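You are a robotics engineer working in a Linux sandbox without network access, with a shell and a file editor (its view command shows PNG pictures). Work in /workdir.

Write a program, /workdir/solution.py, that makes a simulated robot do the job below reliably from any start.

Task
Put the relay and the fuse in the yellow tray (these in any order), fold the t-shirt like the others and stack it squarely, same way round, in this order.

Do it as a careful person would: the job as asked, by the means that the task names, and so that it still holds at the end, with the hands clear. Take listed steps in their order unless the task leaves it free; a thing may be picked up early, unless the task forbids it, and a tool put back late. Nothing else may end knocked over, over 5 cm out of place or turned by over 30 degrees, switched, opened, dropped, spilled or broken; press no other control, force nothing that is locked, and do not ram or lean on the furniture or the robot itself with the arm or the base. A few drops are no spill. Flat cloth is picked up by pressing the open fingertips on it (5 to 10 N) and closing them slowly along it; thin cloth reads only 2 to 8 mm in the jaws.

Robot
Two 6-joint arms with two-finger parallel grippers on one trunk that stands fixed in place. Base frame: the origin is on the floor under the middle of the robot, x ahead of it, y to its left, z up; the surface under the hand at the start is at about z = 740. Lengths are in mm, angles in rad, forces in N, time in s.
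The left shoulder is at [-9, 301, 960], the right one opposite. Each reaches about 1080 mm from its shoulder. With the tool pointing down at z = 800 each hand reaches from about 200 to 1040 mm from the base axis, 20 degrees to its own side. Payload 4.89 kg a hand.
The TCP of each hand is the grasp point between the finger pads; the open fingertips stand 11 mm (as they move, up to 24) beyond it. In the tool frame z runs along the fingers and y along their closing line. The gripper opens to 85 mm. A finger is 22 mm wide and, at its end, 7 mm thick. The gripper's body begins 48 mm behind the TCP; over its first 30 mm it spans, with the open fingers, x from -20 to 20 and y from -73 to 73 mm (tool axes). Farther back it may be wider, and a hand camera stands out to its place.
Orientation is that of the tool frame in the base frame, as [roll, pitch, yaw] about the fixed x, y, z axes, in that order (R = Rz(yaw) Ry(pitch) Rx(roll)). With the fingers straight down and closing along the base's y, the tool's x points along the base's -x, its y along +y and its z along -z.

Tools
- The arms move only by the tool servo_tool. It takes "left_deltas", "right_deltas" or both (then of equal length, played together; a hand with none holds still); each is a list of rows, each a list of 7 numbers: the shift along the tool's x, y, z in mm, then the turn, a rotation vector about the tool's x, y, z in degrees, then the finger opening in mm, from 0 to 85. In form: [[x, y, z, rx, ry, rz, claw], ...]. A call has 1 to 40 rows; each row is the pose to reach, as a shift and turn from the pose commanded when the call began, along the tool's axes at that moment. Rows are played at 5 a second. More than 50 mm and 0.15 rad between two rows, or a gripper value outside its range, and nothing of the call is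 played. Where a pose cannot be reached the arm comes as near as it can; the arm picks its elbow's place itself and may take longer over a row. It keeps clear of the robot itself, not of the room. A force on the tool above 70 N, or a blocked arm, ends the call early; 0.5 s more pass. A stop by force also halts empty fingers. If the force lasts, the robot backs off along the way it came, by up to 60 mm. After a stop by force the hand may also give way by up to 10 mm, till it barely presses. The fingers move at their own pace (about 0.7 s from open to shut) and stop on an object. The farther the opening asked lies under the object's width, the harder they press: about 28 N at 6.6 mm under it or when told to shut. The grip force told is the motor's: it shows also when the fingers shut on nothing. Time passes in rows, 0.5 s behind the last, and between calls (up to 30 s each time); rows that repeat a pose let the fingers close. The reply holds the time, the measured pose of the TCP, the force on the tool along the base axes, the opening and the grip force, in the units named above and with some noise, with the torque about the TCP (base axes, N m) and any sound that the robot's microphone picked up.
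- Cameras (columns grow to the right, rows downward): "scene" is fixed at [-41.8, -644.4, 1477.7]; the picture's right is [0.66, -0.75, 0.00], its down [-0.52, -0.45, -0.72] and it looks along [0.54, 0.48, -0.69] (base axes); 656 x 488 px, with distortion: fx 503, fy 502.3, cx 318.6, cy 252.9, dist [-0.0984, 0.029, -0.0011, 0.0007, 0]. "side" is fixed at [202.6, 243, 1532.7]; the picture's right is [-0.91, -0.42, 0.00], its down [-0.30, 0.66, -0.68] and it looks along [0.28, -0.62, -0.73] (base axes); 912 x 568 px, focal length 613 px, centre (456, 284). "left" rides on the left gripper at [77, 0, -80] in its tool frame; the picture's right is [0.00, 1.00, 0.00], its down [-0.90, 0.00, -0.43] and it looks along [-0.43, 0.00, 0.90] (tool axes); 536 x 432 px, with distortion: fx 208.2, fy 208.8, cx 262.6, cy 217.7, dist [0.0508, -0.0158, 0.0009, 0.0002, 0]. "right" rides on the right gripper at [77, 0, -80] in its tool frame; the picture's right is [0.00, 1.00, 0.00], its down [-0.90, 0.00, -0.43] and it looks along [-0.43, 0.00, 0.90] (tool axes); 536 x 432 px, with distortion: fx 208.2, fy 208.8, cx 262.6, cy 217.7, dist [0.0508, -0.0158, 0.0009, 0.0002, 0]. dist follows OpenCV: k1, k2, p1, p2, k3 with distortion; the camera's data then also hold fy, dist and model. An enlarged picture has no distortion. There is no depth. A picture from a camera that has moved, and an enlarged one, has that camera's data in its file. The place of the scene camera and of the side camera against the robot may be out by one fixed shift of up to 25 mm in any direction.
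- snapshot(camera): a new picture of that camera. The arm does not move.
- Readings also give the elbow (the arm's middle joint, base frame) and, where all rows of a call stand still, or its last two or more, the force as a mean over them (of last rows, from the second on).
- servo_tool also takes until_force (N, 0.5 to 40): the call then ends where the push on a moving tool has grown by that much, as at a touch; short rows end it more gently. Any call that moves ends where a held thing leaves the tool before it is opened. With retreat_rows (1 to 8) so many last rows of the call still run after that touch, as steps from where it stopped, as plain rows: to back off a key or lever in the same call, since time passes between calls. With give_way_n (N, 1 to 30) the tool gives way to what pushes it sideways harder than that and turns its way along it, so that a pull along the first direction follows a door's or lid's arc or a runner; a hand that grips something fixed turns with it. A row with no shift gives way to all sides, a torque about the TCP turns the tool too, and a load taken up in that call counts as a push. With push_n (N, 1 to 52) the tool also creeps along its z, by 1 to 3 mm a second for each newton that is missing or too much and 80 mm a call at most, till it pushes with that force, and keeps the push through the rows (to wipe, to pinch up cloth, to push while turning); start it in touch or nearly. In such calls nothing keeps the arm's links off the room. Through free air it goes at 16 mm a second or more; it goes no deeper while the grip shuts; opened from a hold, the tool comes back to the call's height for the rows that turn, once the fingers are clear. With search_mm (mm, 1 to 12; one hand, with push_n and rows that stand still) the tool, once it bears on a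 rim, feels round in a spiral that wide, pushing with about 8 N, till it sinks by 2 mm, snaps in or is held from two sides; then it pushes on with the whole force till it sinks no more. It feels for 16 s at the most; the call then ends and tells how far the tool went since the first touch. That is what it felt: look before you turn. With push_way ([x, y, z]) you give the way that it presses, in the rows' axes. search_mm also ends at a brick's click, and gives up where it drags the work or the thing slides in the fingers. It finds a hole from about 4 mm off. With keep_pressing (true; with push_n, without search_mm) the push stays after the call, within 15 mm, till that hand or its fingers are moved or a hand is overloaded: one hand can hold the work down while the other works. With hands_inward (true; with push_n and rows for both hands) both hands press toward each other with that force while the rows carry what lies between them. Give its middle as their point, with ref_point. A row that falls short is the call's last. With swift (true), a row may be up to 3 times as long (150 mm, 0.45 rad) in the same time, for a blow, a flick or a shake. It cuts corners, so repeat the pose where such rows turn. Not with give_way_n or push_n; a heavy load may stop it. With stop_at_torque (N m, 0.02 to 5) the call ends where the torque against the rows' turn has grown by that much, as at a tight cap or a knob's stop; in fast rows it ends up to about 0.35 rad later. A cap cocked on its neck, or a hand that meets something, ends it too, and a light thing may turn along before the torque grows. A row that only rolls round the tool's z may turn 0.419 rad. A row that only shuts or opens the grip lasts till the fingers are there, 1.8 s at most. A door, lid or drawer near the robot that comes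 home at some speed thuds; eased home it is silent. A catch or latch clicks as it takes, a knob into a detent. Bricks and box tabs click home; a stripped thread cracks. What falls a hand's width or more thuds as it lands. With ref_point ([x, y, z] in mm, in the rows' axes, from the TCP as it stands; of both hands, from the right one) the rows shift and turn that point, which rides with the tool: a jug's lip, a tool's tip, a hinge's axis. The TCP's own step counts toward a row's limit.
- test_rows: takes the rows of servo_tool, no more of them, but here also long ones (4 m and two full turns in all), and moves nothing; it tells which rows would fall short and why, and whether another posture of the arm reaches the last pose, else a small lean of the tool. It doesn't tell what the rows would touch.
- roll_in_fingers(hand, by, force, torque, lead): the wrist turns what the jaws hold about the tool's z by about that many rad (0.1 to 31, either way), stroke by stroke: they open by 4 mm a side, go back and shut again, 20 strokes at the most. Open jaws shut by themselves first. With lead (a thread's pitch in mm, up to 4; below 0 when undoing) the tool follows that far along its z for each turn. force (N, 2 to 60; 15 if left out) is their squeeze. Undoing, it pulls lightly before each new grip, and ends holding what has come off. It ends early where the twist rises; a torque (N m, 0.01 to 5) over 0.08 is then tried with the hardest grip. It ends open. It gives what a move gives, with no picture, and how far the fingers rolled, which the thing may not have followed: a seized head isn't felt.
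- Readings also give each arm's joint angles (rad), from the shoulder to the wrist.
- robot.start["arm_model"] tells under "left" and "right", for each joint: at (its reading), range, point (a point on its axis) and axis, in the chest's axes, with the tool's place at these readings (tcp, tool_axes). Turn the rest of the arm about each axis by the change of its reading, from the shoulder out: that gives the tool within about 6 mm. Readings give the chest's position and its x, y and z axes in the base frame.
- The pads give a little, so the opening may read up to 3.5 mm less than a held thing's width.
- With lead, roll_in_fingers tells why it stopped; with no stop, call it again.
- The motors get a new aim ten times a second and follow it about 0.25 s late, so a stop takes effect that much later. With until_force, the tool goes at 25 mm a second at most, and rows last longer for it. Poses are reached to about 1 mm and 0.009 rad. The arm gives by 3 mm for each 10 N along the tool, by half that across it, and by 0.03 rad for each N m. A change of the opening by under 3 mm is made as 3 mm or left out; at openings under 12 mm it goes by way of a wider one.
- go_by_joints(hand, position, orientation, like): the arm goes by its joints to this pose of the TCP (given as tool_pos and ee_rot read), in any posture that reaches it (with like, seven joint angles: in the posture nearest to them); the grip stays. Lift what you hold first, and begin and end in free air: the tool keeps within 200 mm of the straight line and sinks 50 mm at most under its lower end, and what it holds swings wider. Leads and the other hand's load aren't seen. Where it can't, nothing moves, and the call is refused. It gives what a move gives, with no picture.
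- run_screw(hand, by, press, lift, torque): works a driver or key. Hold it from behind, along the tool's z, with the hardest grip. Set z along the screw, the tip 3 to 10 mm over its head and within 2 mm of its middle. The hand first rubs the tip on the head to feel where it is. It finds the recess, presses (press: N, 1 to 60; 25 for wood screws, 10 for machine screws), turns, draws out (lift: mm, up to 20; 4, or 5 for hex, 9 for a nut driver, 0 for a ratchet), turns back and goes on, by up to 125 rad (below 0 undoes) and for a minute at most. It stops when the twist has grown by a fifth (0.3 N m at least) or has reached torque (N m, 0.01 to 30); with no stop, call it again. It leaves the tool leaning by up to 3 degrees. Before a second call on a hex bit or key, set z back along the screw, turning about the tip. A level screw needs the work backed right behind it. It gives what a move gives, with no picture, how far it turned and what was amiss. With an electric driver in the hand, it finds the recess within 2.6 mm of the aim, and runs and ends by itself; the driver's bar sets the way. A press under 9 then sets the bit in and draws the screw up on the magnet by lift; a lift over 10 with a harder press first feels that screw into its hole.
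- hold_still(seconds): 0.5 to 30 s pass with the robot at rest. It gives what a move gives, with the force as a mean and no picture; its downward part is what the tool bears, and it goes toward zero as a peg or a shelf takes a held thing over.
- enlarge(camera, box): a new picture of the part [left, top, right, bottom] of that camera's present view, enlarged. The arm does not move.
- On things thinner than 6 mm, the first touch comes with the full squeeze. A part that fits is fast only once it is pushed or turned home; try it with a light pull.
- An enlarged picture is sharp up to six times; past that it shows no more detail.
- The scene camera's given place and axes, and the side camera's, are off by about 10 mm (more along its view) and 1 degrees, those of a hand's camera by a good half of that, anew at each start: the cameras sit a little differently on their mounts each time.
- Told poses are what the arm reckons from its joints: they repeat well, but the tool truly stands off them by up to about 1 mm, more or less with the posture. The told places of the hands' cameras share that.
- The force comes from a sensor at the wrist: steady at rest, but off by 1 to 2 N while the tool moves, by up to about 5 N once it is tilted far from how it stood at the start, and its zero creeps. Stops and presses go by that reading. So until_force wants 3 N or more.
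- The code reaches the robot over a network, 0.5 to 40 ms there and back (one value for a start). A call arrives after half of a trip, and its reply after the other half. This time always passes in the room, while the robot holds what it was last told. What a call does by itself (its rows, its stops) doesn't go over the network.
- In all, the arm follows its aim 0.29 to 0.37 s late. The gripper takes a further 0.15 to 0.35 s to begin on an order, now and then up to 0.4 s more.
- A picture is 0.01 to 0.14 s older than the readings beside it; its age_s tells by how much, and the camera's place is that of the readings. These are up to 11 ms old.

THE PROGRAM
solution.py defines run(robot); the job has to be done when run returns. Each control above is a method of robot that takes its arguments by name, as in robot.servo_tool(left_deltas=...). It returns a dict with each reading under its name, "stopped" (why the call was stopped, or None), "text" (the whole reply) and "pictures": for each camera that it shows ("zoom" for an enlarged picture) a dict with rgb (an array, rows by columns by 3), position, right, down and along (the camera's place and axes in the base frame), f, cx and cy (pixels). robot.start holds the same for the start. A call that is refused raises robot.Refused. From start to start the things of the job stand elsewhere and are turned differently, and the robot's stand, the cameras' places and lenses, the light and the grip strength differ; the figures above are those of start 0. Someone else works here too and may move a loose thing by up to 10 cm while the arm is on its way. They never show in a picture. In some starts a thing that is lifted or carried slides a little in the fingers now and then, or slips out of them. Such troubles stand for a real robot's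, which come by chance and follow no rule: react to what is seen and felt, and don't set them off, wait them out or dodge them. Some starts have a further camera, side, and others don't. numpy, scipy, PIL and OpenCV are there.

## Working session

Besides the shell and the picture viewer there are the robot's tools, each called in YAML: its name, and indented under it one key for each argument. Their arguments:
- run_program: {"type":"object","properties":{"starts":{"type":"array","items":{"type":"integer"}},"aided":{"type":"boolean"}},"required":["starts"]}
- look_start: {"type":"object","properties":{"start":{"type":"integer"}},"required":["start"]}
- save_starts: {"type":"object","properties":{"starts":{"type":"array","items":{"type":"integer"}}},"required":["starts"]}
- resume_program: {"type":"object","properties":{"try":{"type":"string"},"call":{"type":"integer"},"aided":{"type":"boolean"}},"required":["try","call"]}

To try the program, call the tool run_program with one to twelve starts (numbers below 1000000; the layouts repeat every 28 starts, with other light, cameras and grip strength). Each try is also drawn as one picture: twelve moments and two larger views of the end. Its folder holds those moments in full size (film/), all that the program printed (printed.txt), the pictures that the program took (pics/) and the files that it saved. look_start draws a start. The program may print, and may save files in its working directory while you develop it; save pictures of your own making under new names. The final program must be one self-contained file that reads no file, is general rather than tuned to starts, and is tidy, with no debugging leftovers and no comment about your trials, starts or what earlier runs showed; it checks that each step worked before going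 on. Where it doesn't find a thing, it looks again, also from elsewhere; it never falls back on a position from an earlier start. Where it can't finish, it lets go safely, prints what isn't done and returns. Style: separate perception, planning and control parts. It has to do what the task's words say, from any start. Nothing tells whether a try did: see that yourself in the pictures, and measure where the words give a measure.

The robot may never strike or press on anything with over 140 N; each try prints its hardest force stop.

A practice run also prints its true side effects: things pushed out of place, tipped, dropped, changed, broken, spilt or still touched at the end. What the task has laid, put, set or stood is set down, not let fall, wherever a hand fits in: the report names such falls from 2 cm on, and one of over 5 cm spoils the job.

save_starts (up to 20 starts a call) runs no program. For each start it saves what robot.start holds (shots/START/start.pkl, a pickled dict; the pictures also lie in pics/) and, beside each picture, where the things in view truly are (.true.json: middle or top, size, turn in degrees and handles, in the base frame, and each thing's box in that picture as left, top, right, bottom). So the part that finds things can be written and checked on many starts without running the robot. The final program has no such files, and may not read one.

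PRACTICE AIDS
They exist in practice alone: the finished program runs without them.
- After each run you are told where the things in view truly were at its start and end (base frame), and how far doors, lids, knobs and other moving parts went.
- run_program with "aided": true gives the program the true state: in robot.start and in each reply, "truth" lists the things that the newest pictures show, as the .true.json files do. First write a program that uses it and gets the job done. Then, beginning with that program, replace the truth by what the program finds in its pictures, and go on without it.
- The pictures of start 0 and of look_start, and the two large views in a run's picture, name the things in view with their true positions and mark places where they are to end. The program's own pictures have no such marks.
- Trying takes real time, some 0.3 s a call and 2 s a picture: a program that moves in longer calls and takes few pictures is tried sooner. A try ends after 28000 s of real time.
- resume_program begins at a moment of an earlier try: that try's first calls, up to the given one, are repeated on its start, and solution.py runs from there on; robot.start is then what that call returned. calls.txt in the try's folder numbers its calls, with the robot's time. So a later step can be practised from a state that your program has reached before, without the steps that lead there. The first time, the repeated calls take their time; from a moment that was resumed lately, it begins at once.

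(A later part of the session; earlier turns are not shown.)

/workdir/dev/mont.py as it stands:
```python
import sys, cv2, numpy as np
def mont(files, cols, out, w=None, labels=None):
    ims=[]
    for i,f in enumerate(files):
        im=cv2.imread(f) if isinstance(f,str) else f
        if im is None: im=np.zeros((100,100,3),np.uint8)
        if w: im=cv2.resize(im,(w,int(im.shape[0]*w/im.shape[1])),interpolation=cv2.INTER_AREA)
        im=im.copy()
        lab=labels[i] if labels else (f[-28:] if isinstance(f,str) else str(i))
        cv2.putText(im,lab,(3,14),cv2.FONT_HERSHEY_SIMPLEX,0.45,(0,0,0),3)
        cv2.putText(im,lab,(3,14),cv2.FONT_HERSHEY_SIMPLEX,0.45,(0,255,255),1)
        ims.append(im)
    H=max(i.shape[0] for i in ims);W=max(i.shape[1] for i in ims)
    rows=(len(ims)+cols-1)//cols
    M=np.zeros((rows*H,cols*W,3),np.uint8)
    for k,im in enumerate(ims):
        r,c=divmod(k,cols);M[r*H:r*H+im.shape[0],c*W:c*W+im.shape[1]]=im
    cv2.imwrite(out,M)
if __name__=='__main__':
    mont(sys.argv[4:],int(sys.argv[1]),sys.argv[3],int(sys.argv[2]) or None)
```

View /workdir/view/a.jpg

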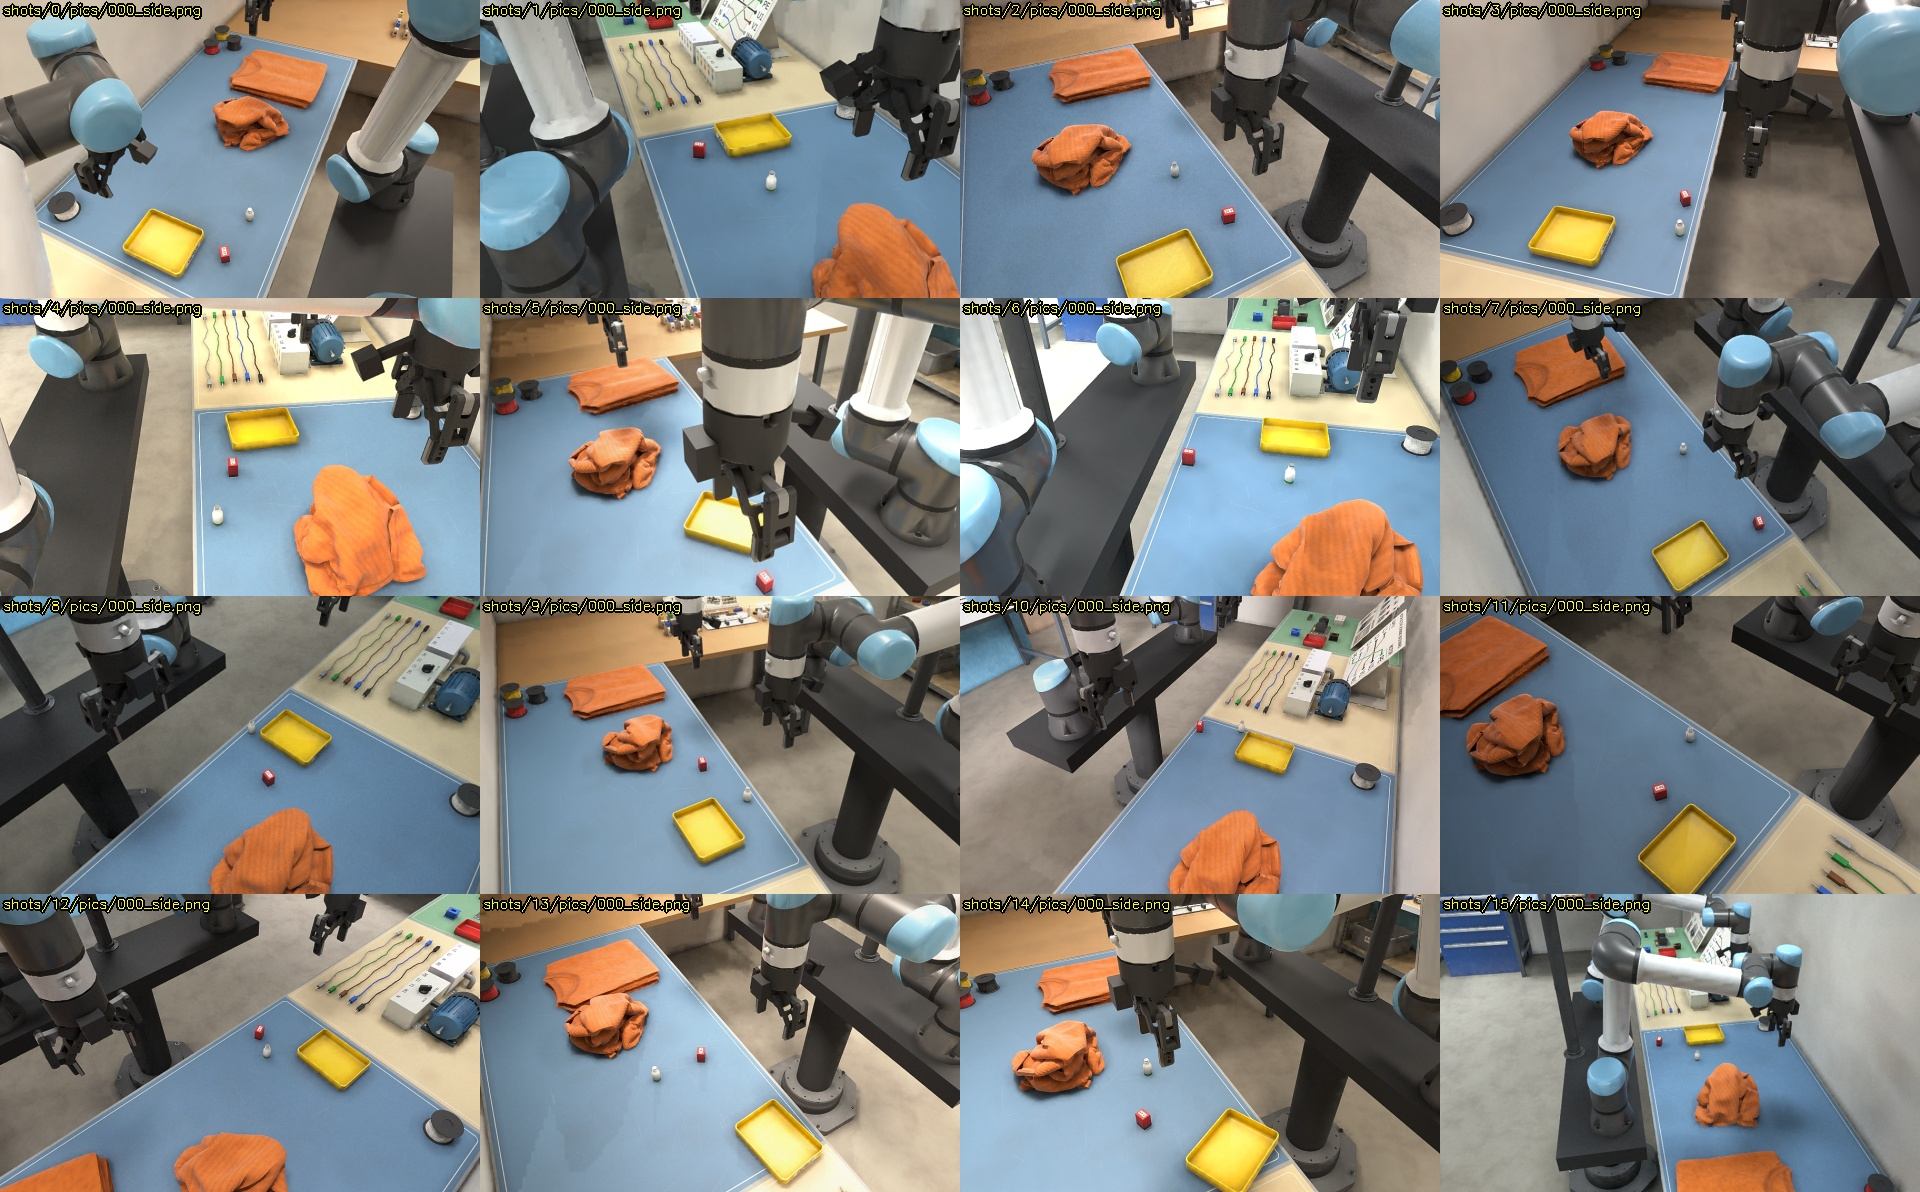

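View /workdir/view/b.jpg

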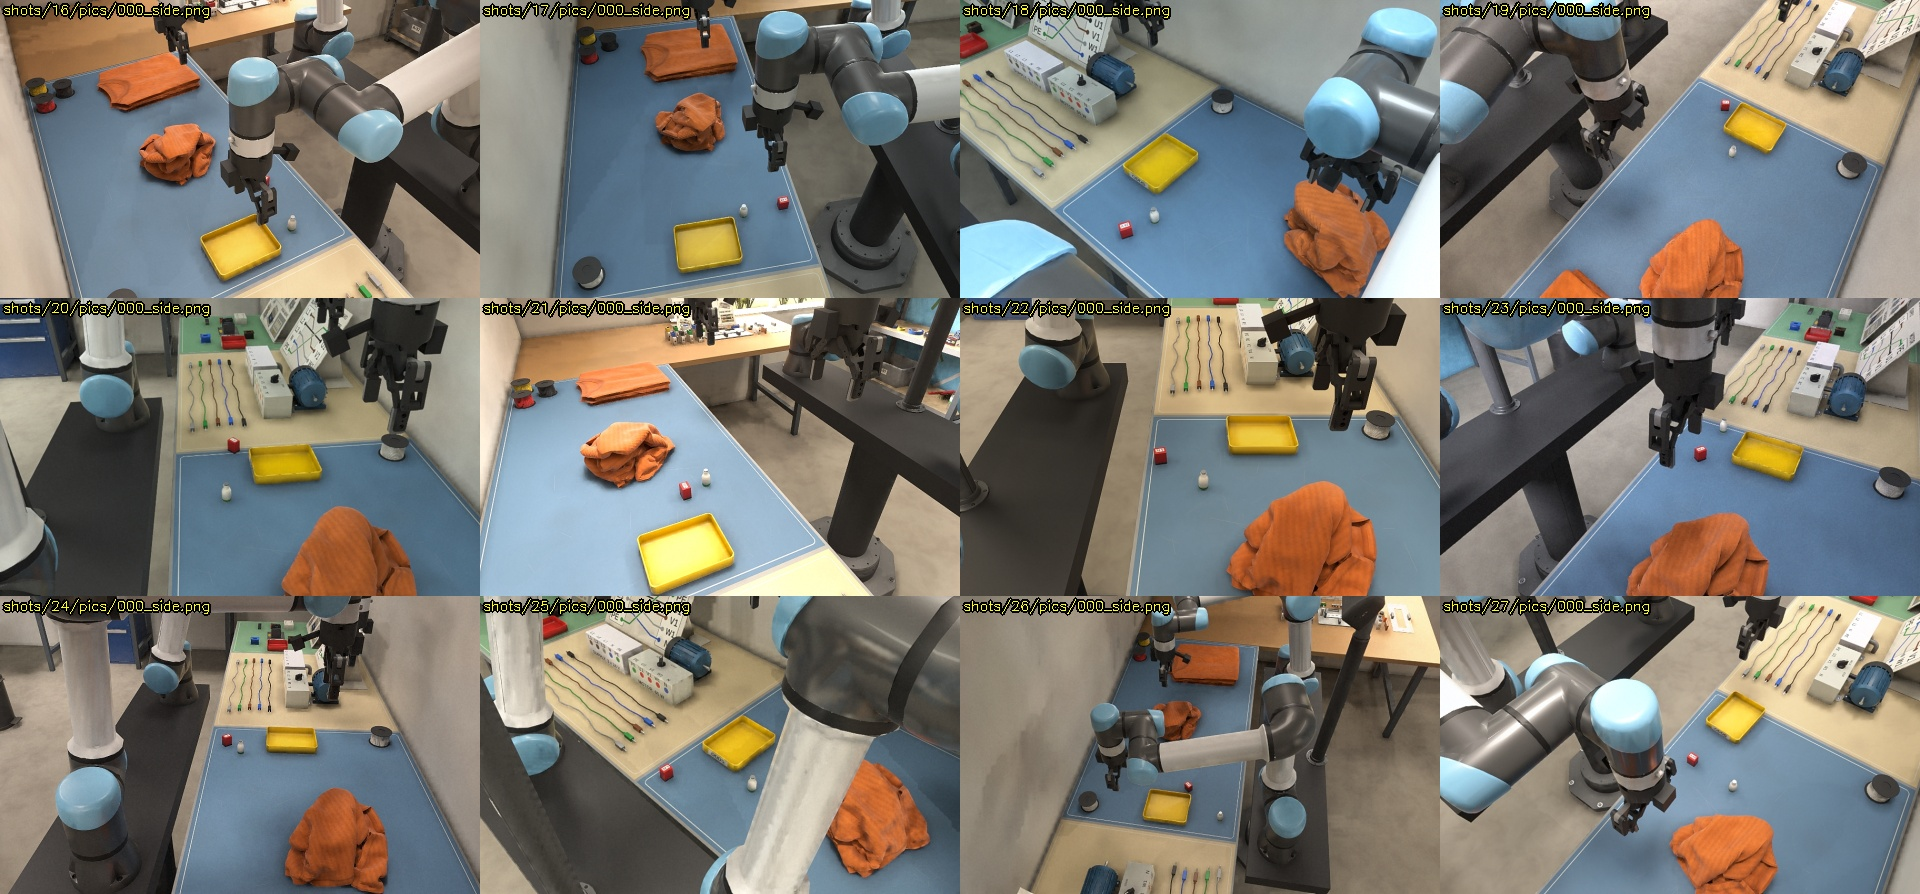

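```bash
cd /workdir; python3 - <<'E'
import json,pickle,glob,numpy as np
for s in range(28):
    T={}
    for f in glob.glob(f'shots/{s}/pics/*.true.json'):
        for t in json.load(open(f))['things']:
            T.setdefault(t['name'],{}).update(t)
    t=T['orange t-shirt']; c=np.array(t['centre'])
    P=np.array(t['own_corners']+[t['neck']])-c
    print(s,c,t['top_z'],[(int(np.hypot(*p[:2])),int(np.degrees(np.arctan2(p[1],p[0]))),int(p[2]+c[2])) for p in P])
    if 'folded orange t-shirt' in T: print('    ',T['folded orange t-shirt'])
    for n in T:
        if n not in ('relay','yellow tray','fuse','orange t-shirt','folded orange t-shirt','wire reel') and 'plug' not in n and 'knob' not in n: print('   ',T[n])
E
python3 dev/mont.py 4 480 view/a.jpg $(for i in $(seq 0 11); do echo shots/$i/pics/000_right.png; done)
```

```text
0 [ 533. -529.  785.] 873.0 [(12, 75, 795), (86, -176, 741), (26, 142, 741), (125, -92, 741), (38, -100, 744)]
1 [ 562. -547.  785.] 873.0 [(12, 90, 795), (86, -159, 741), (26, 160, 741), (125, -76, 741), (38, -82, 744)]
     {'name': 'folded orange t-shirt', 'centre': [490.0, -885.0, 769.0], 'size': [286.0, 372.0, 20.0], 'yaw': -95.0, 'tilt': 0, 'foot_top_z': [760.0, 779.0], 'box': [-19, 39, 168, 258]}
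2 [ 885. -199.  785.] 873.0 [(11, 70, 795), (87, 176, 741), (27, 136, 741), (126, -100, 741), (38, -107, 744)]
3 [956. -98. 785.] 873.0 [(12, 99, 795), (86, -156, 741), (27, 162, 741), (125, -73, 741), (38, -81, 744)]
4 [ 611. -171.  785.] 873.0 [(12, 114, 795), (86, -138, 741), (27, 180, 741), (125, -55, 741), (39, -62, 744)]
5 [618. -68. 785.] 873.0 [(12, 85, 795), (86, -169, 741), (26, 148, 741), (125, -86, 741), (39, -92, 744)]
6 [ 570. -234.  785.] 873.0 [(12, 80, 795), (86, -176, 741), (27, 143, 741), (125, -92, 741), (38, -100, 744)]
7 [ 754. -235.  785.] 873.0 [(12, 80, 795), (86, -170, 741), (26, 148, 741), (125, -87, 741), (38, -94, 744)]
     {'name': 'folded orange t-shirt', 'centre': [684.0, -633.0, 749.0], 'size': [286.0, 372.0, 20.0], 'yaw': -94.0, 'tilt': 0, 'foot_top_z': [736.0, 762.0], 'box': [-19, 234, -13, 254]}
8 [746.  93. 785.] 873.0 [(12, 114, 795), (86, -142, 741), (27, 177, 741), (125, -58, 741), (38, -65, 744)]
9 [ 826. -227.  785.] 873.0 [(12, 99, 795), (86, -154, 741), (26, 164, 741), (125, -71, 741), (38, -78, 744)]
10 [ 752. -612.  785.] 873.0 [(12, 104, 795), (86, -151, 741), (27, 169, 741), (125, -68, 741), (38, -76, 744)]
11 [ 860. -689.  785.] 873.0 [(12, 90, 795), (86, -168, 741), (27, 151, 741), (125, -84, 741), (39, -91, 744)]
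12 [ 878. -174.  785.] 873.0 [(12, 85, 795), (86, -169, 741), (26, 150, 741), (126, -86, 741), (39, -94, 744)]
     {'name': 'folded orange t-shirt', 'centre': [754.0, -543.0, 749.0], 'size': [286.0, 372.0, 20.0], 'yaw': -108.0, 'tilt': 0, 'foot_top_z': [736.0, 762.0], 'box': [52, 103, 209, 261]}
13 [ 840. -154.  785.] 873.0 [(12, 80, 795), (86, -176, 741), (27, 143, 741), (124, -92, 741), (38, -100, 744)]
14 [ 833. -137.  785.] 873.0 [(11, 109, 795), (86, -139, 741), (26, 180, 741), (125, -56, 741), (38, -64, 744)]
     {'name': 'folded orange t-shirt', 'centre': [676.0, -558.0, 749.0], 'size': [286.0, 372.0, 20.0], 'yaw': -93.0, 'tilt': 0, 'foot_top_z': [736.0, 762.0], 'box': [106, 72, 164, 269]}
15 [ 493. -345.  785.] 873.0 [(12, 90, 795), (86, -164, 741), (26, 153, 741), (125, -81, 741), (38, -88, 744)]
16 [ 716. -181.  785.] 873.0 [(12, 75, 795), (86, -176, 741), (26, 142, 741), (125, -93, 741), (38, -100, 744)]
     {'name': 'folded orange t-shirt', 'centre': [644.0, -676.0, 769.0], 'size': [286.0, 372.0, 20.0], 'yaw': -83.0, 'tilt': 0, 'foot_top_z': [760.0, 779.0], 'box': [-19, 43, 158, 269]}
17 [ 727. -170.  785.] 873.0 [(12, 118, 795), (87, -137, 741), (27, -177, 741), (125, -53, 741), (38, -62, 744)]
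18 [ 687. -250.  785.] 873.0 [(12, 104, 795), (86, -152, 741), (27, 167, 741), (125, -68, 741), (38, -76, 744)]
19 [ 779. -174.  785.] 873.0 [(12, 114, 795), (86, -141, 741), (27, 177, 741), (125, -58, 741), (38, -65, 744)]
20 [ 530. -185.  785.] 873.0 [(12, 90, 795), (86, -163, 741), (26, 158, 741), (125, -79, 741), (39, -87, 744)]
21 [ 849. -161.  785.] 873.0 [(11, 74, 795), (87, 177, 741), (26, 138, 741), (125, -99, 741), (38, -106, 744)]
22 [ 590. -113.  785.] 873.0 [(12, 75, 795), (87, 177, 741), (26, 138, 741), (125, -99, 741), (38, -106, 744)]
23 [ 697. -220.  785.] 873.0 [(12, 85, 795), (86, -168, 741), (27, 151, 741), (125, -85, 741), (38, -93, 744)]
24 [ 588. -281.  785.] 873.0 [(12, 99, 795), (86, -157, 741), (27, 162, 741), (124, -74, 741), (38, -81, 744)]
25 [ 517. -272.  785.] 873.0 [(11, 84, 795), (86, -171, 741), (26, 148, 741), (126, -89, 741), (39, -95, 744)]
26 [ 561. -129.  785.] 873.0 [(11, 100, 795), (85, -150, 741), (26, 169, 741), (126, -67, 741), (39, -75, 744)]
27 [ 798. -227.  785.] 873.0 [(11, 74, 795), (87, 178, 741), (26, 138, 741), (125, -98, 741), (38, -106, 744)]
```

View /workdir/view/a.jpg

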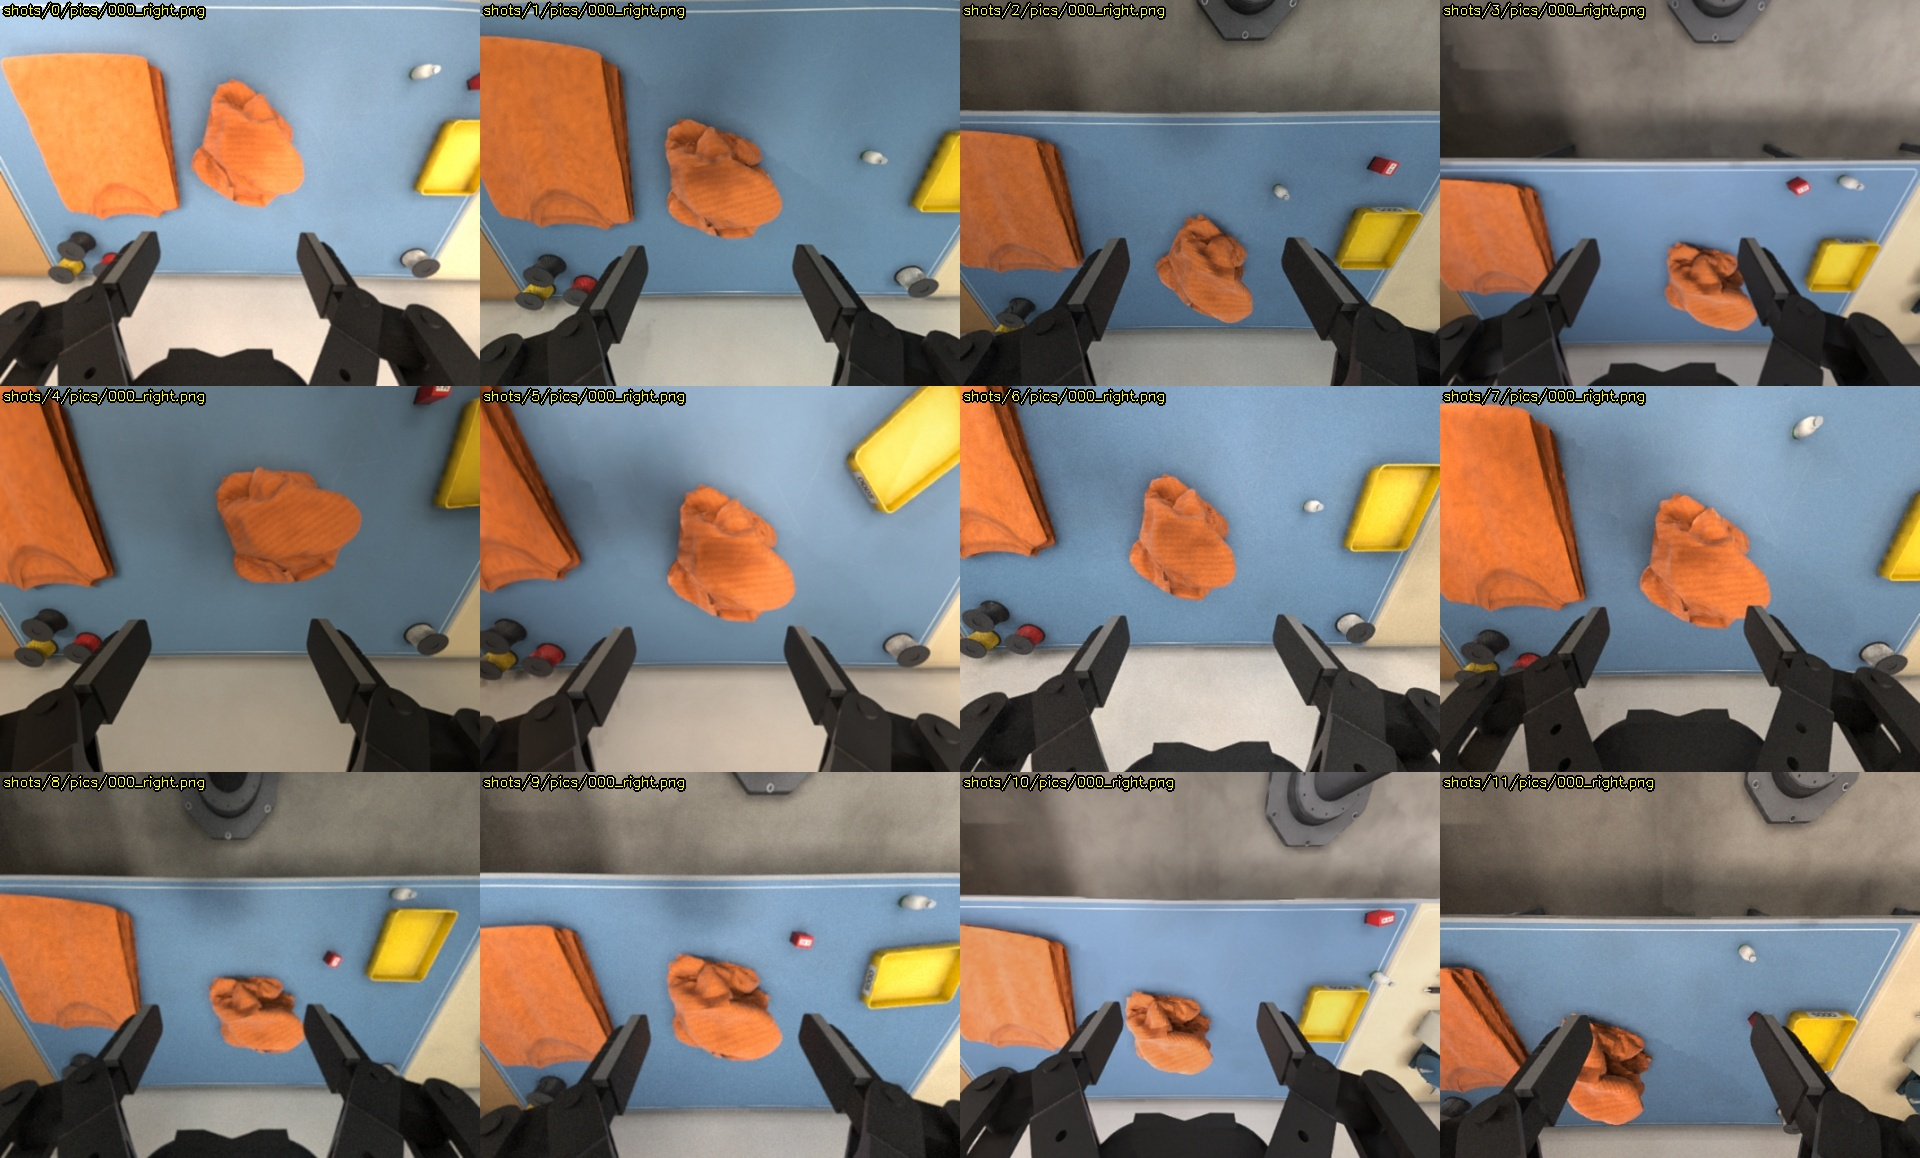

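```bash
cd /workdir; cat > dev/lib0.py <<'E'
import time, pickle
import numpy as np, cv2
from scipy.spatial.transform import Rotation as Rot, Slerp

DOWN = np.diag([-1., 1., -1.])
def Rz(d): return Rot.from_euler('z', d, degrees=True).as_matrix()
def Ry(d): return Rot.from_euler('y', d, degrees=True).as_matrix()
def Rx(d): return Rot.from_euler('x', d, degrees=True).as_matrix()
def down(yaw=0): return Rz(yaw) @ DOWN
V = lambda *a: np.array(a, float)

class Bot:
    def __init__(s, robot):
        s.r = robot; s.last = robot.start; s.p = {}; s.R = {}; s.g = {}
        s.t0 = time.time(); s.n = 0; s.truth = {}
        for h in ('left', 'right'):
            s.sync(h); s.g[h] = 85. if s.last[h + '_grip_force'] < 3 and s.last[h+'_finger_gap'] > 80 else (0. if s.last[h + '_grip_force'] >= 3 else s.last[h+'_finger_gap'])
        s.note(s.last)
    def note(s, o):
        for t in o.get('truth') or []:
            if isinstance(t, dict): s.truth.setdefault(t['name'], {}).update(t)
    def sync(s, h):
        s.p[h] = np.array(s.last[h + '_tool_pos'], float)
        s.R[h] = Rot.from_euler('xyz', s.last[h + '_ee_rot']).as_matrix()
    def path(s, h, way, step, astep):
        p, R, g = s.p[h], s.R[h], s.g[h]
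        return p, R, g
    def rows(s, paths, **kw):
        n = max(len(v) for v in paths.values())
        for a in range(0, n, 40):
            args = {}
            for h, v in paths.items():
                v = (list(v) + [v[-1]] * (n - len(v)))[a:a + 40]
                args[h + '_deltas'] = [[*map(float, s.R[h].T @ (p - s.p[h])), *map(float, Rot.from_matrix(s.R[h].T @ R).as_rotvec(degrees=True)), float(g)] for p, R, g in v]
                s.g[h] = v[-1][2]
            o = s.r.servo_tool(**args, **kw); s.last = o; s.note(o); s.n += 1
            for h in paths: s.sync(h)
            if o['stopped']:
                print('   stopped:', o['stopped']); break
        return o
    def move(s, step=45, astep=8, hold=0, **kw):
        goals = {h: kw.pop(h) for h in ('left', 'right') if h in kw}
        goals = {h: (g if isinstance(g, list) else [g]) for h, g in goals.items()}
        m = max(len(g) for g in goals.values())
        cur = {h: (s.p[h], s.R[h], s.g[h]) for h in goals}
        paths = {h: [] for h in goals}
        for k in range(m):
            nxt = {}
            for h, g in goals.items():
                w = tuple(g[min(k, len(g) - 1)]) + (None, None)
                nxt[h] = tuple(cur[h][i] if w[i] is None else w[i] for i in range(3))
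            n = max(max(np.linalg.norm(nxt[h][0] - cur[h][0]) / step, np.degrees(Rot.from_matrix(cur[h][1].T @ nxt[h][1]).magnitude()) / astep) for h in goals)
            n = max(1, int(np.ceil(n)))
            for h in goals:
                rv = Rot.from_matrix(cur[h][1].T @ nxt[h][1]).as_rotvec()
                for i in range(1, n + 1):
                    t = i / n
                    paths[h].append((cur[h][0] + t * (np.asarray(nxt[h][0], float) - cur[h][0]), cur[h][1] @ Rot.from_rotvec(t * rv).as_matrix(), cur[h][2] + t * (nxt[h][2] - cur[h][2])))
            cur = nxt
        for h in goals: paths[h] += [paths[h][-1]] * hold
        return s.rows(paths, **kw)
    def grip(s, gs, n=1, **kw):
        return s.rows({h: [(s.p[h], s.R[h], s.g[h] + (g - s.g[h]) * (i + 1) / n) for i in range(n)] for h, g in gs.items()}, **kw)
    def snap(s, cam):
        o = s.r.snapshot(camera=cam); s.note(o); s.n += 1
        return o['pictures'][cam]
    def say(s, tag):
        o = s.last
        print(f"[{s.n} t={o['clock']:.1f} real={time.time()-s.t0:.0f}] {tag}:", *[f"{h[0].upper()} {o[h+'_tool_pos']} F{o[h+'_contact_force']} gap {o[h+'_finger_gap']} gf {o[h+'_grip_force']}" for h in ('left', 'right')], flush=True)
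    def shirt(s):
        t = s.truth.get('orange t-shirt'); print('    shirt', {k: v for k, v in t.items() if k not in ('name', 'box')}); return t
E
cat > dev/e1.py <<'E'
def run(robot):
    b = Bot(robot)
    print(robot.start.keys()); print(robot.start.get('truth'))
    t = b.shirt(); c = np.array(t['centre'])
    o = b.move(right=(V(600, -620, 1000), down(0)), left=(V(500, 300, 1200), down(0)))
    print(o['text']); print(o['pictures'].keys()); b.say('over pile')
    b.snap('right'); b.say('snap')
    b.move(right=(V(c[0], c[1], 950), down(0)))
    b.move(right=(V(c[0], c[1], 800), down(0)), step=20); b.say('down')
    b.grip({'right': 0}); b.say('grip')
    b.move(right=(V(c[0], c[1], 1100),)); b.say('lift')
    b.snap('side'); b.shirt()
    b.move(right=(V(c[0], -100, 1450),), left=(V(400, 400, 1200), down(-90))); b.say('lift')
    b.snap('side'); b.snap('scene'); b.snap('right'); b.snap('left'); b.shirt(); b.say('end')
E
cat dev/lib0.py dev/e1.py > solution.py
```

```text
(no output)
```

run_program:
  starts: [7]
  aided: true

```text
start 7: the program ran to its end; ended at 14 s after 12 calls; force stops 0; side effects: ts shirt is still touched; picture: runs/003_start7/film.png
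truly, at the start (base frame, mm): relay middle [476.0, 233.0, 758.0], turned -109.0 degrees; yellow tray top [690.0, 205.0, 744.0], turned -90.0 degrees; fuse middle [518.0, -92.0, 765.0], turned -135.0 degrees; orange t-shirt middle [754.0, -235.0, 785.0], its own corners (two of the hem, then the upper outer ends) [[756.0, -223.0, 795.0], [669.0, -249.0, 741.0], [731.0, -221.0, 741.0], [760.0, -360.0, 741.0]], the middle of its top edge [751.0, -273.0, 744.0], 13% lying open; yellow tray middle [690.0, 205.0, 755.0], turned -90.0 degrees; folded orange t-shirt middle [667.0, -635.0, 769.0], turned -91.0 degrees; folded orange t-shirt middle [684.0, -633.0, 749.0], turned -94.0 degrees
truly, at the end (base frame, mm): relay middle [476.0, 233.0, 758.0], turned -109.0 degrees; yellow tray top [690.0, 205.0, 744.0], turned -90.0 degrees; fuse middle [518.0, -92.0, 765.0], turned -135.0 degrees; orange t-shirt middle [760.0, -180.0, 1109.0], its own corners (two of the hem, then the upper outer ends) [[759.0, -174.0, 1200.0], [670.0, -199.0, 908.0], [818.0, -194.0, 851.0], [795.0, -271.0, 1081.0]], the middle of its top edge [767.0, -194.0, 1075.0], 8% lying open
]
left_ee_rot: [-3.14, 0.002, -3.141]
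left_contact_force: [0.5, 0.0, 0.1]
left_moment: [0.01, 0.06, 0.0]
left_finger_gap: 85.1
left_grip_force: 0.1
left_joint angles: [-0.033, -0.124, 0.0, 1.541, 1.419, 1.569, -0.033]
left_elbow: [8.3, 411.1, 1382.2]
right_tool_pos: [599.1, -620.5, 999.9]
right_ee_rot: [3.138, 0.003, -3.14]
right_contact_force: [0.1, -0.2, -0.2]
right_moment: [0.01, 0.05, 0.01]
right_finger_gap: 85.1
right_grip_force: 0.1
right_joint angles: [-0.593, 0.215, 0.0, 1.703, 1.918, 1.566, -0.595]
right_elbow: [138.9, -465.0, 1374.9]
left joints allow a turn about the tool's z of: [2.967, -2.967]
right joints allow a turn about the tool's z of: [3.491, -2.443]
chest position: [-0.1, 0.3, 959.9]
chest axes: [[1.0, -0.0001, 0.0], [0.0001, 1.0, -0.0001], [0.0, 0.0001, 1.0]]
dict_keys([])
[1 t=2.3 real=4] over pile: L [499.7, 300.1, 1199.4] F[0.5, 0.0, 0.1] gap 85.1 gf 0.1 R [599.1, -620.5, 999.9] F[0.1, -0.2, -0.2] gap 85.1 gf 0.1
[2 t=2.3 real=5] snap: L [499.7, 300.1, 1199.4] F[0.5, 0.0, 0.1] gap 85.1 gf 0.1 R [599.1, -620.5, 999.9] F[0.1, -0.2, -0.2] gap 85.1 gf 0.1
[4 t=7.2 real=32] down: L [499.8, 299.7, 1199.5] F[-0.2, -0.5, 0.2] gap 85.1 gf 0.1 R [753.9, -234.7, 800.9] F[-0.1, 0.2, 4.1] gap 85.1 gf 0.1
[5 t=10.0 real=110] grip: L [499.8, 299.7, 1199.5] F[-0.5, -0.6, 0.4] gap 85.1 gf 0.0 R [754.2, -235.3, 803.1] F[0.0, 0.0, 6.9] gap 19.3 gf 24.2
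[6 t=12.1 real=159] lift: L [500.2, 299.6, 1199.3] F[0.4, -0.3, -0.8] gap 85.1 gf 0.1 R [754.9, -235.6, 1095.8] F[0.4, 0.4, -1.9] gap 17.9 gf 21.3
    shirt {'centre': [758.0, -234.0, 959.0], 'corners': [[664.0, -245.0, 758.0], [803.0, -323.0, 933.0], [849.0, -216.0, 1072.0], [760.0, -136.0, 750.0]], 'top_z': 1118.0, 'own_corners': [[759.0, -232.0, 1048.0], [677.0, -247.0, 756.0], [738.0, -231.0, 741.0], [788.0, -320.0, 930.0]], 'lies_open': 0.08, 'neck': [766.0, -246.0, 923.0]}
[8 t=14.0 real=191] lift: L [450.2, 350.1, 1200.0] F[0.3, -0.6, 0.1] gap 85.1 gf 0.0 R [754.3, -177.7, 1247.2] F[0.0, -0.4, -1.4] gap 17.9 gf 20.3
    shirt {'centre': [760.0, -180.0, 1109.0], 'corners': [[657.0, -198.0, 910.0], [800.0, -275.0, 1089.0], [847.0, -144.0, 1234.0], [684.0, -126.0, 953.0]], 'top_z': 1270.0, 'own_corners': [[759.0, -174.0, 1200.0], [670.0, -199.0, 908.0], [818.0, -192.0, 851.0], [795.0, -271.0, 1081.0]], 'lies_open': 0.08, 'neck': [767.0, -194.0, 1075.0]}
[12 t=14.0 real=200] end: L [450.2, 350.1, 1200.0] F[0.3, -0.6, 0.1] gap 85.1 gf 0.0 R [754.3, -177.7, 1247.2] F[0.0, -0.4, -1.4] gap 17.9 gf 20.3
```

```bash
cd /workdir; ls -R runs/003_start7; cat runs/003_start7/calls.txt | cut -c1-300; head -c 3000 runs/003_start7/printed.txt
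```

```text
runs/003_start7:
calls.txt
film
film.png
pics
printed.txt
solution.py

runs/003_start7/film:
00_0s.png
01_0s.png
02_7s.png
03_7s.png
04_7s.png
05_14s.png
06_14s.png
07_14s.png
08_14s.png
09_14s.png
10_14s.png
11_14s.png

runs/003_start7/pics:
000_left.json
000_left.png
000_right.json
000_right.png
000_scene.json
000_scene.png
000_side.json
000_side.png
002_right.json
002_right.png
008_side.json
008_side.png
011_side.json
011_side.png
012_scene.json
012_scene.png
013_right.json
013_right.png
014_left.json
014_left.png
1 2.3 s servo_tool
2 2.3 s snapshot
3 5.0 s servo_tool
4 7.2 s servo_tool
5 10.0 s servo_tool
6 12.1 s servo_tool
7 12.1 s snapshot
8 14.0 s servo_tool
9 14.0 s snapshot
10 14.1 s snapshot
11 14.1 s snapshot
12 14.1 s snapshot
dict_keys(['stopped', 'text', 'clock', 'left_tool_pos', 'left_ee_rot', 'left_contact_force', 'left_moment', 'left_finger_gap', 'left_grip_force', 'left_joint angles', 'left_elbow', 'right_tool_pos', 'right_ee_rot', 'right_contact_force', 'right_moment', 'right_finger_gap', 'right_grip_force', 'right_joint angles', 'right_elbow', 'chest position', 'chest axes', 'truth', 'pictures', 'arm_model'])
[{'name': 'relay', 'centre': [476.0, 233.0, 758.0], 'size': [28.0, 22.0, 36.0], 'yaw': -109.0, 'tilt': 0, 'foot_top_z': [740.0, 776.0]}, {'name': 'yellow tray', 'top': [690.0, 205.0, 744.0], 'size': [120.0, 160.0], 'yaw': -90.0}, {'name': 'fuse', 'centre': [518.0, -92.0, 765.0], 'size': [22.0, 22.0, 50.0], 'yaw': -135.0, 'tilt': 0, 'foot_top_z': [740.0, 790.0]}, {'name': 'orange t-shirt', 'centre': [754.0, -235.0, 785.0], 'corners': [[604.0, -290.0, 742.0], [807.0, -371.0, 741.0], [847.0, -189.0, 830.0], [690.0, -145.0, 741.0]], 'top_z': 873.0, 'own_corners': [[756.0, -223.0, 795.0], [669.0, -249.0, 741.0], [731.0, -221.0, 741.0], [760.0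, -360.0, 741.0]], 'lies_open': 0.13, 'neck': [751.0, -273.0, 744.0]}, {'name': 'yellow tray', 'centre': [690.0, 205.0, 755.0], 'size': [130.0, 170.0, 30.0], 'yaw': -90.0, 'tilt': 0, 'foot_top_z': [740.0, 770.0]}, {'name': 'folded orange t-shirt', 'centre': [667.0, -635.0, 769.0], 'size': [286.0, 372.0, 20.0], 'yaw': -91.0, 'tilt': 0, 'foot_top_z': [760.0, 779.0]}, {'name': 'folded orange t-shirt', 'centre': [684.0, -633.0, 749.0], 'size': [286.0, 372.0, 20.0], 'yaw': -94.0, 'tilt': 0, 'foot_top_z': [736.0, 762.0]}]
    shirt {'centre': [754.0, -235.0, 785.0], 'corners': [[604.0, -290.0, 742.0], [807.0, -371.0, 741.0], [847.0, -189.0, 830.0], [690.0, -145.0, 741.0]], 'top_z': 873.0, 'own_corners': [[756.0, -223.0, 795.0], [669.0, -249.0, 741.0], [731.0, -221.0, 741.0], [760.0, -360.0, 741.0]], 'lies_open': 0.13, 'neck': [751.0, -273.0, 744.0]}
clock: 2.3
left_tool_pos: [499.7, 300.1, 1199.4]
left_ee_rot: [-3.14, 0.002, -3.141]
left_contact_force: [0.5, 0.0, 0.1]
left_moment: [0.01, 0.06, 0.0]
left_finger_gap: 85.1
left_grip_force: 0.1
left_joint angles: [-0.033, -0.124, 0.0, 1.541, 1.419, 1.569, -0.033]
left_elbow: [8.3, 411.1, 1382.2]
right_tool_pos: [599.1, -620.5, 999.9]
right_ee_rot: [3.138, 0.003, -3.14]
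right_contact_force: [0.1, -0.2, -0.2]
right_moment: [0.01, 0.05, 0.01]
right_finger_gap: 85.1
right_grip_force: 0.1
right_joint angles: [-0.593, 0.215, 0.0, 1.703, 1.918, 1.566, -0.595]
right_elbow: [138.9, -465.0, 1374.9]
left joints allow a turn about the tool's z of: [2.967, -2.967]
right joints allow a turn about the tool's z of: [3.491, -2.443]
chest position: [-0.1, 0.3, 959.9]
chest axes: [[1.0, -0.0001, 0.0], [0.0001, 1.0, -0.0001], [0.0, 0.0001, 1.0]]
dict_keys([])
[1 t=2.3 real=4] over pile: L [499.7, 300.1, 1199.4] F[0.5, 0.0, 0.1] gap 85.1 gf 0.1 R [599.1, -620.5, 999.9] F[0.1, -0.2, -0.2] gap 85.1 gf 0.1
[2 t=2.3 real=5] snap: L [499.7, 300.1, 1199.4] F[0.5, 0.0, 0.1] gap 85.1 gf 0.1 R [599.1, -620.5, 999
```

View /workdir/runs/003_start7/film.png

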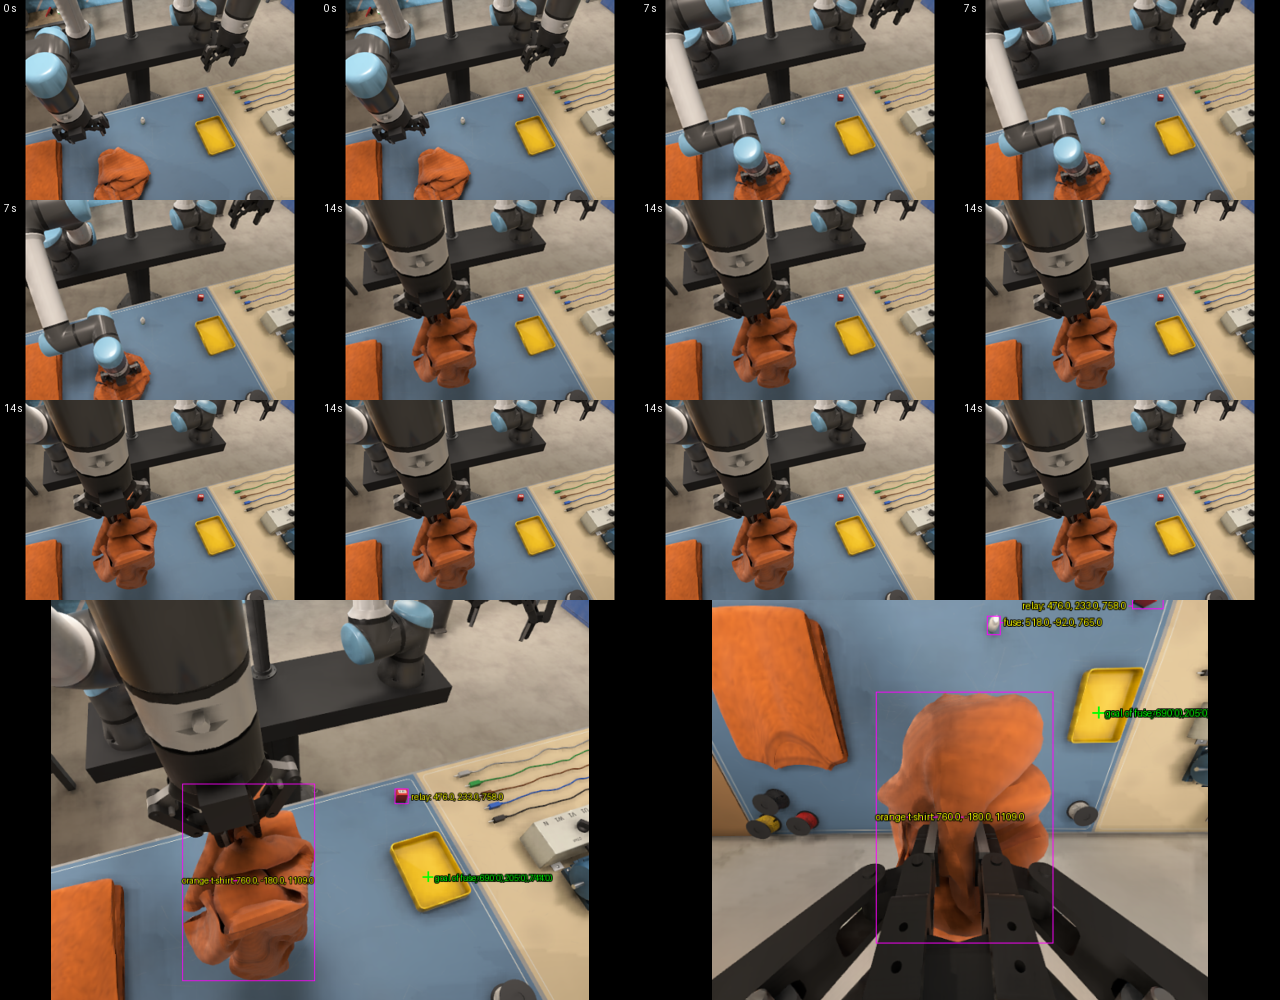

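```bash
cd /workdir; which gcc g++ cc clang tcc rustc go as ld; python3 -m pip list 2>/dev/null; lscpu | head -30; cd runs/003_start7/pics; python3 /workdir/dev/mont.py 2 0 /workdir/view/a.jpg 002_right.png 011_side.png 014_left.png 008_side.png
```

```text
which: no gcc in (/usr/local/sbin:/usr/local/bin:/usr/sbin:/usr/bin:/sbin:/bin)
which: no g++ in (/usr/local/sbin:/usr/local/bin:/usr/sbin:/usr/bin:/sbin:/bin)
which: no cc in (/usr/local/sbin:/usr/local/bin:/usr/sbin:/usr/bin:/sbin:/bin)
which: no clang in (/usr/local/sbin:/usr/local/bin:/usr/sbin:/usr/bin:/sbin:/bin)
which: no tcc in (/usr/local/sbin:/usr/local/bin:/usr/sbin:/usr/bin:/sbin:/bin)
which: no rustc in (/usr/local/sbin:/usr/local/bin:/usr/sbin:/usr/bin:/sbin:/bin)
which: no go in (/usr/local/sbin:/usr/local/bin:/usr/sbin:/usr/bin:/sbin:/bin)
which: no as in (/usr/local/sbin:/usr/local/bin:/usr/sbin:/usr/bin:/sbin:/bin)
which: no ld in (/usr/local/sbin:/usr/local/bin:/usr/sbin:/usr/bin:/sbin:/bin)
bash: lscpu: command not found
```

View /workdir/view/a.jpg

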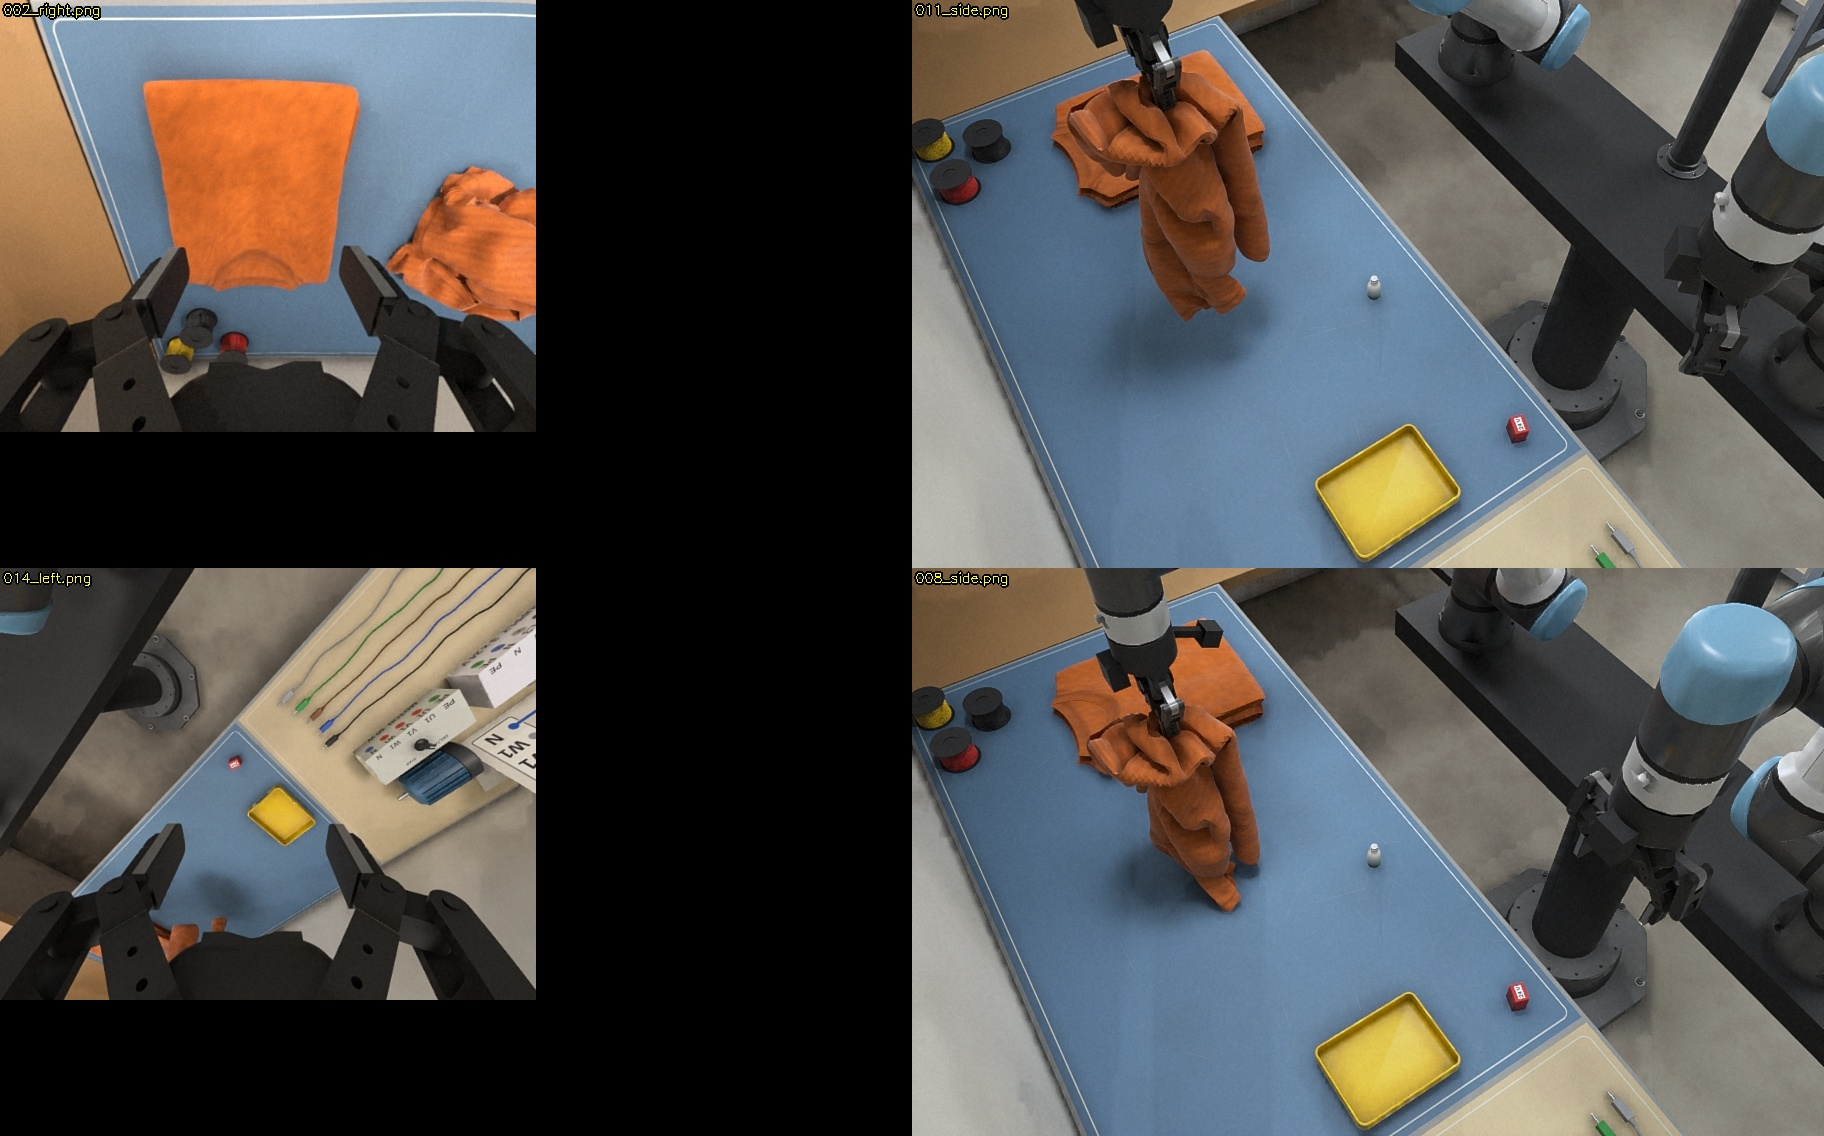

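View /workdir/view/a.jpg

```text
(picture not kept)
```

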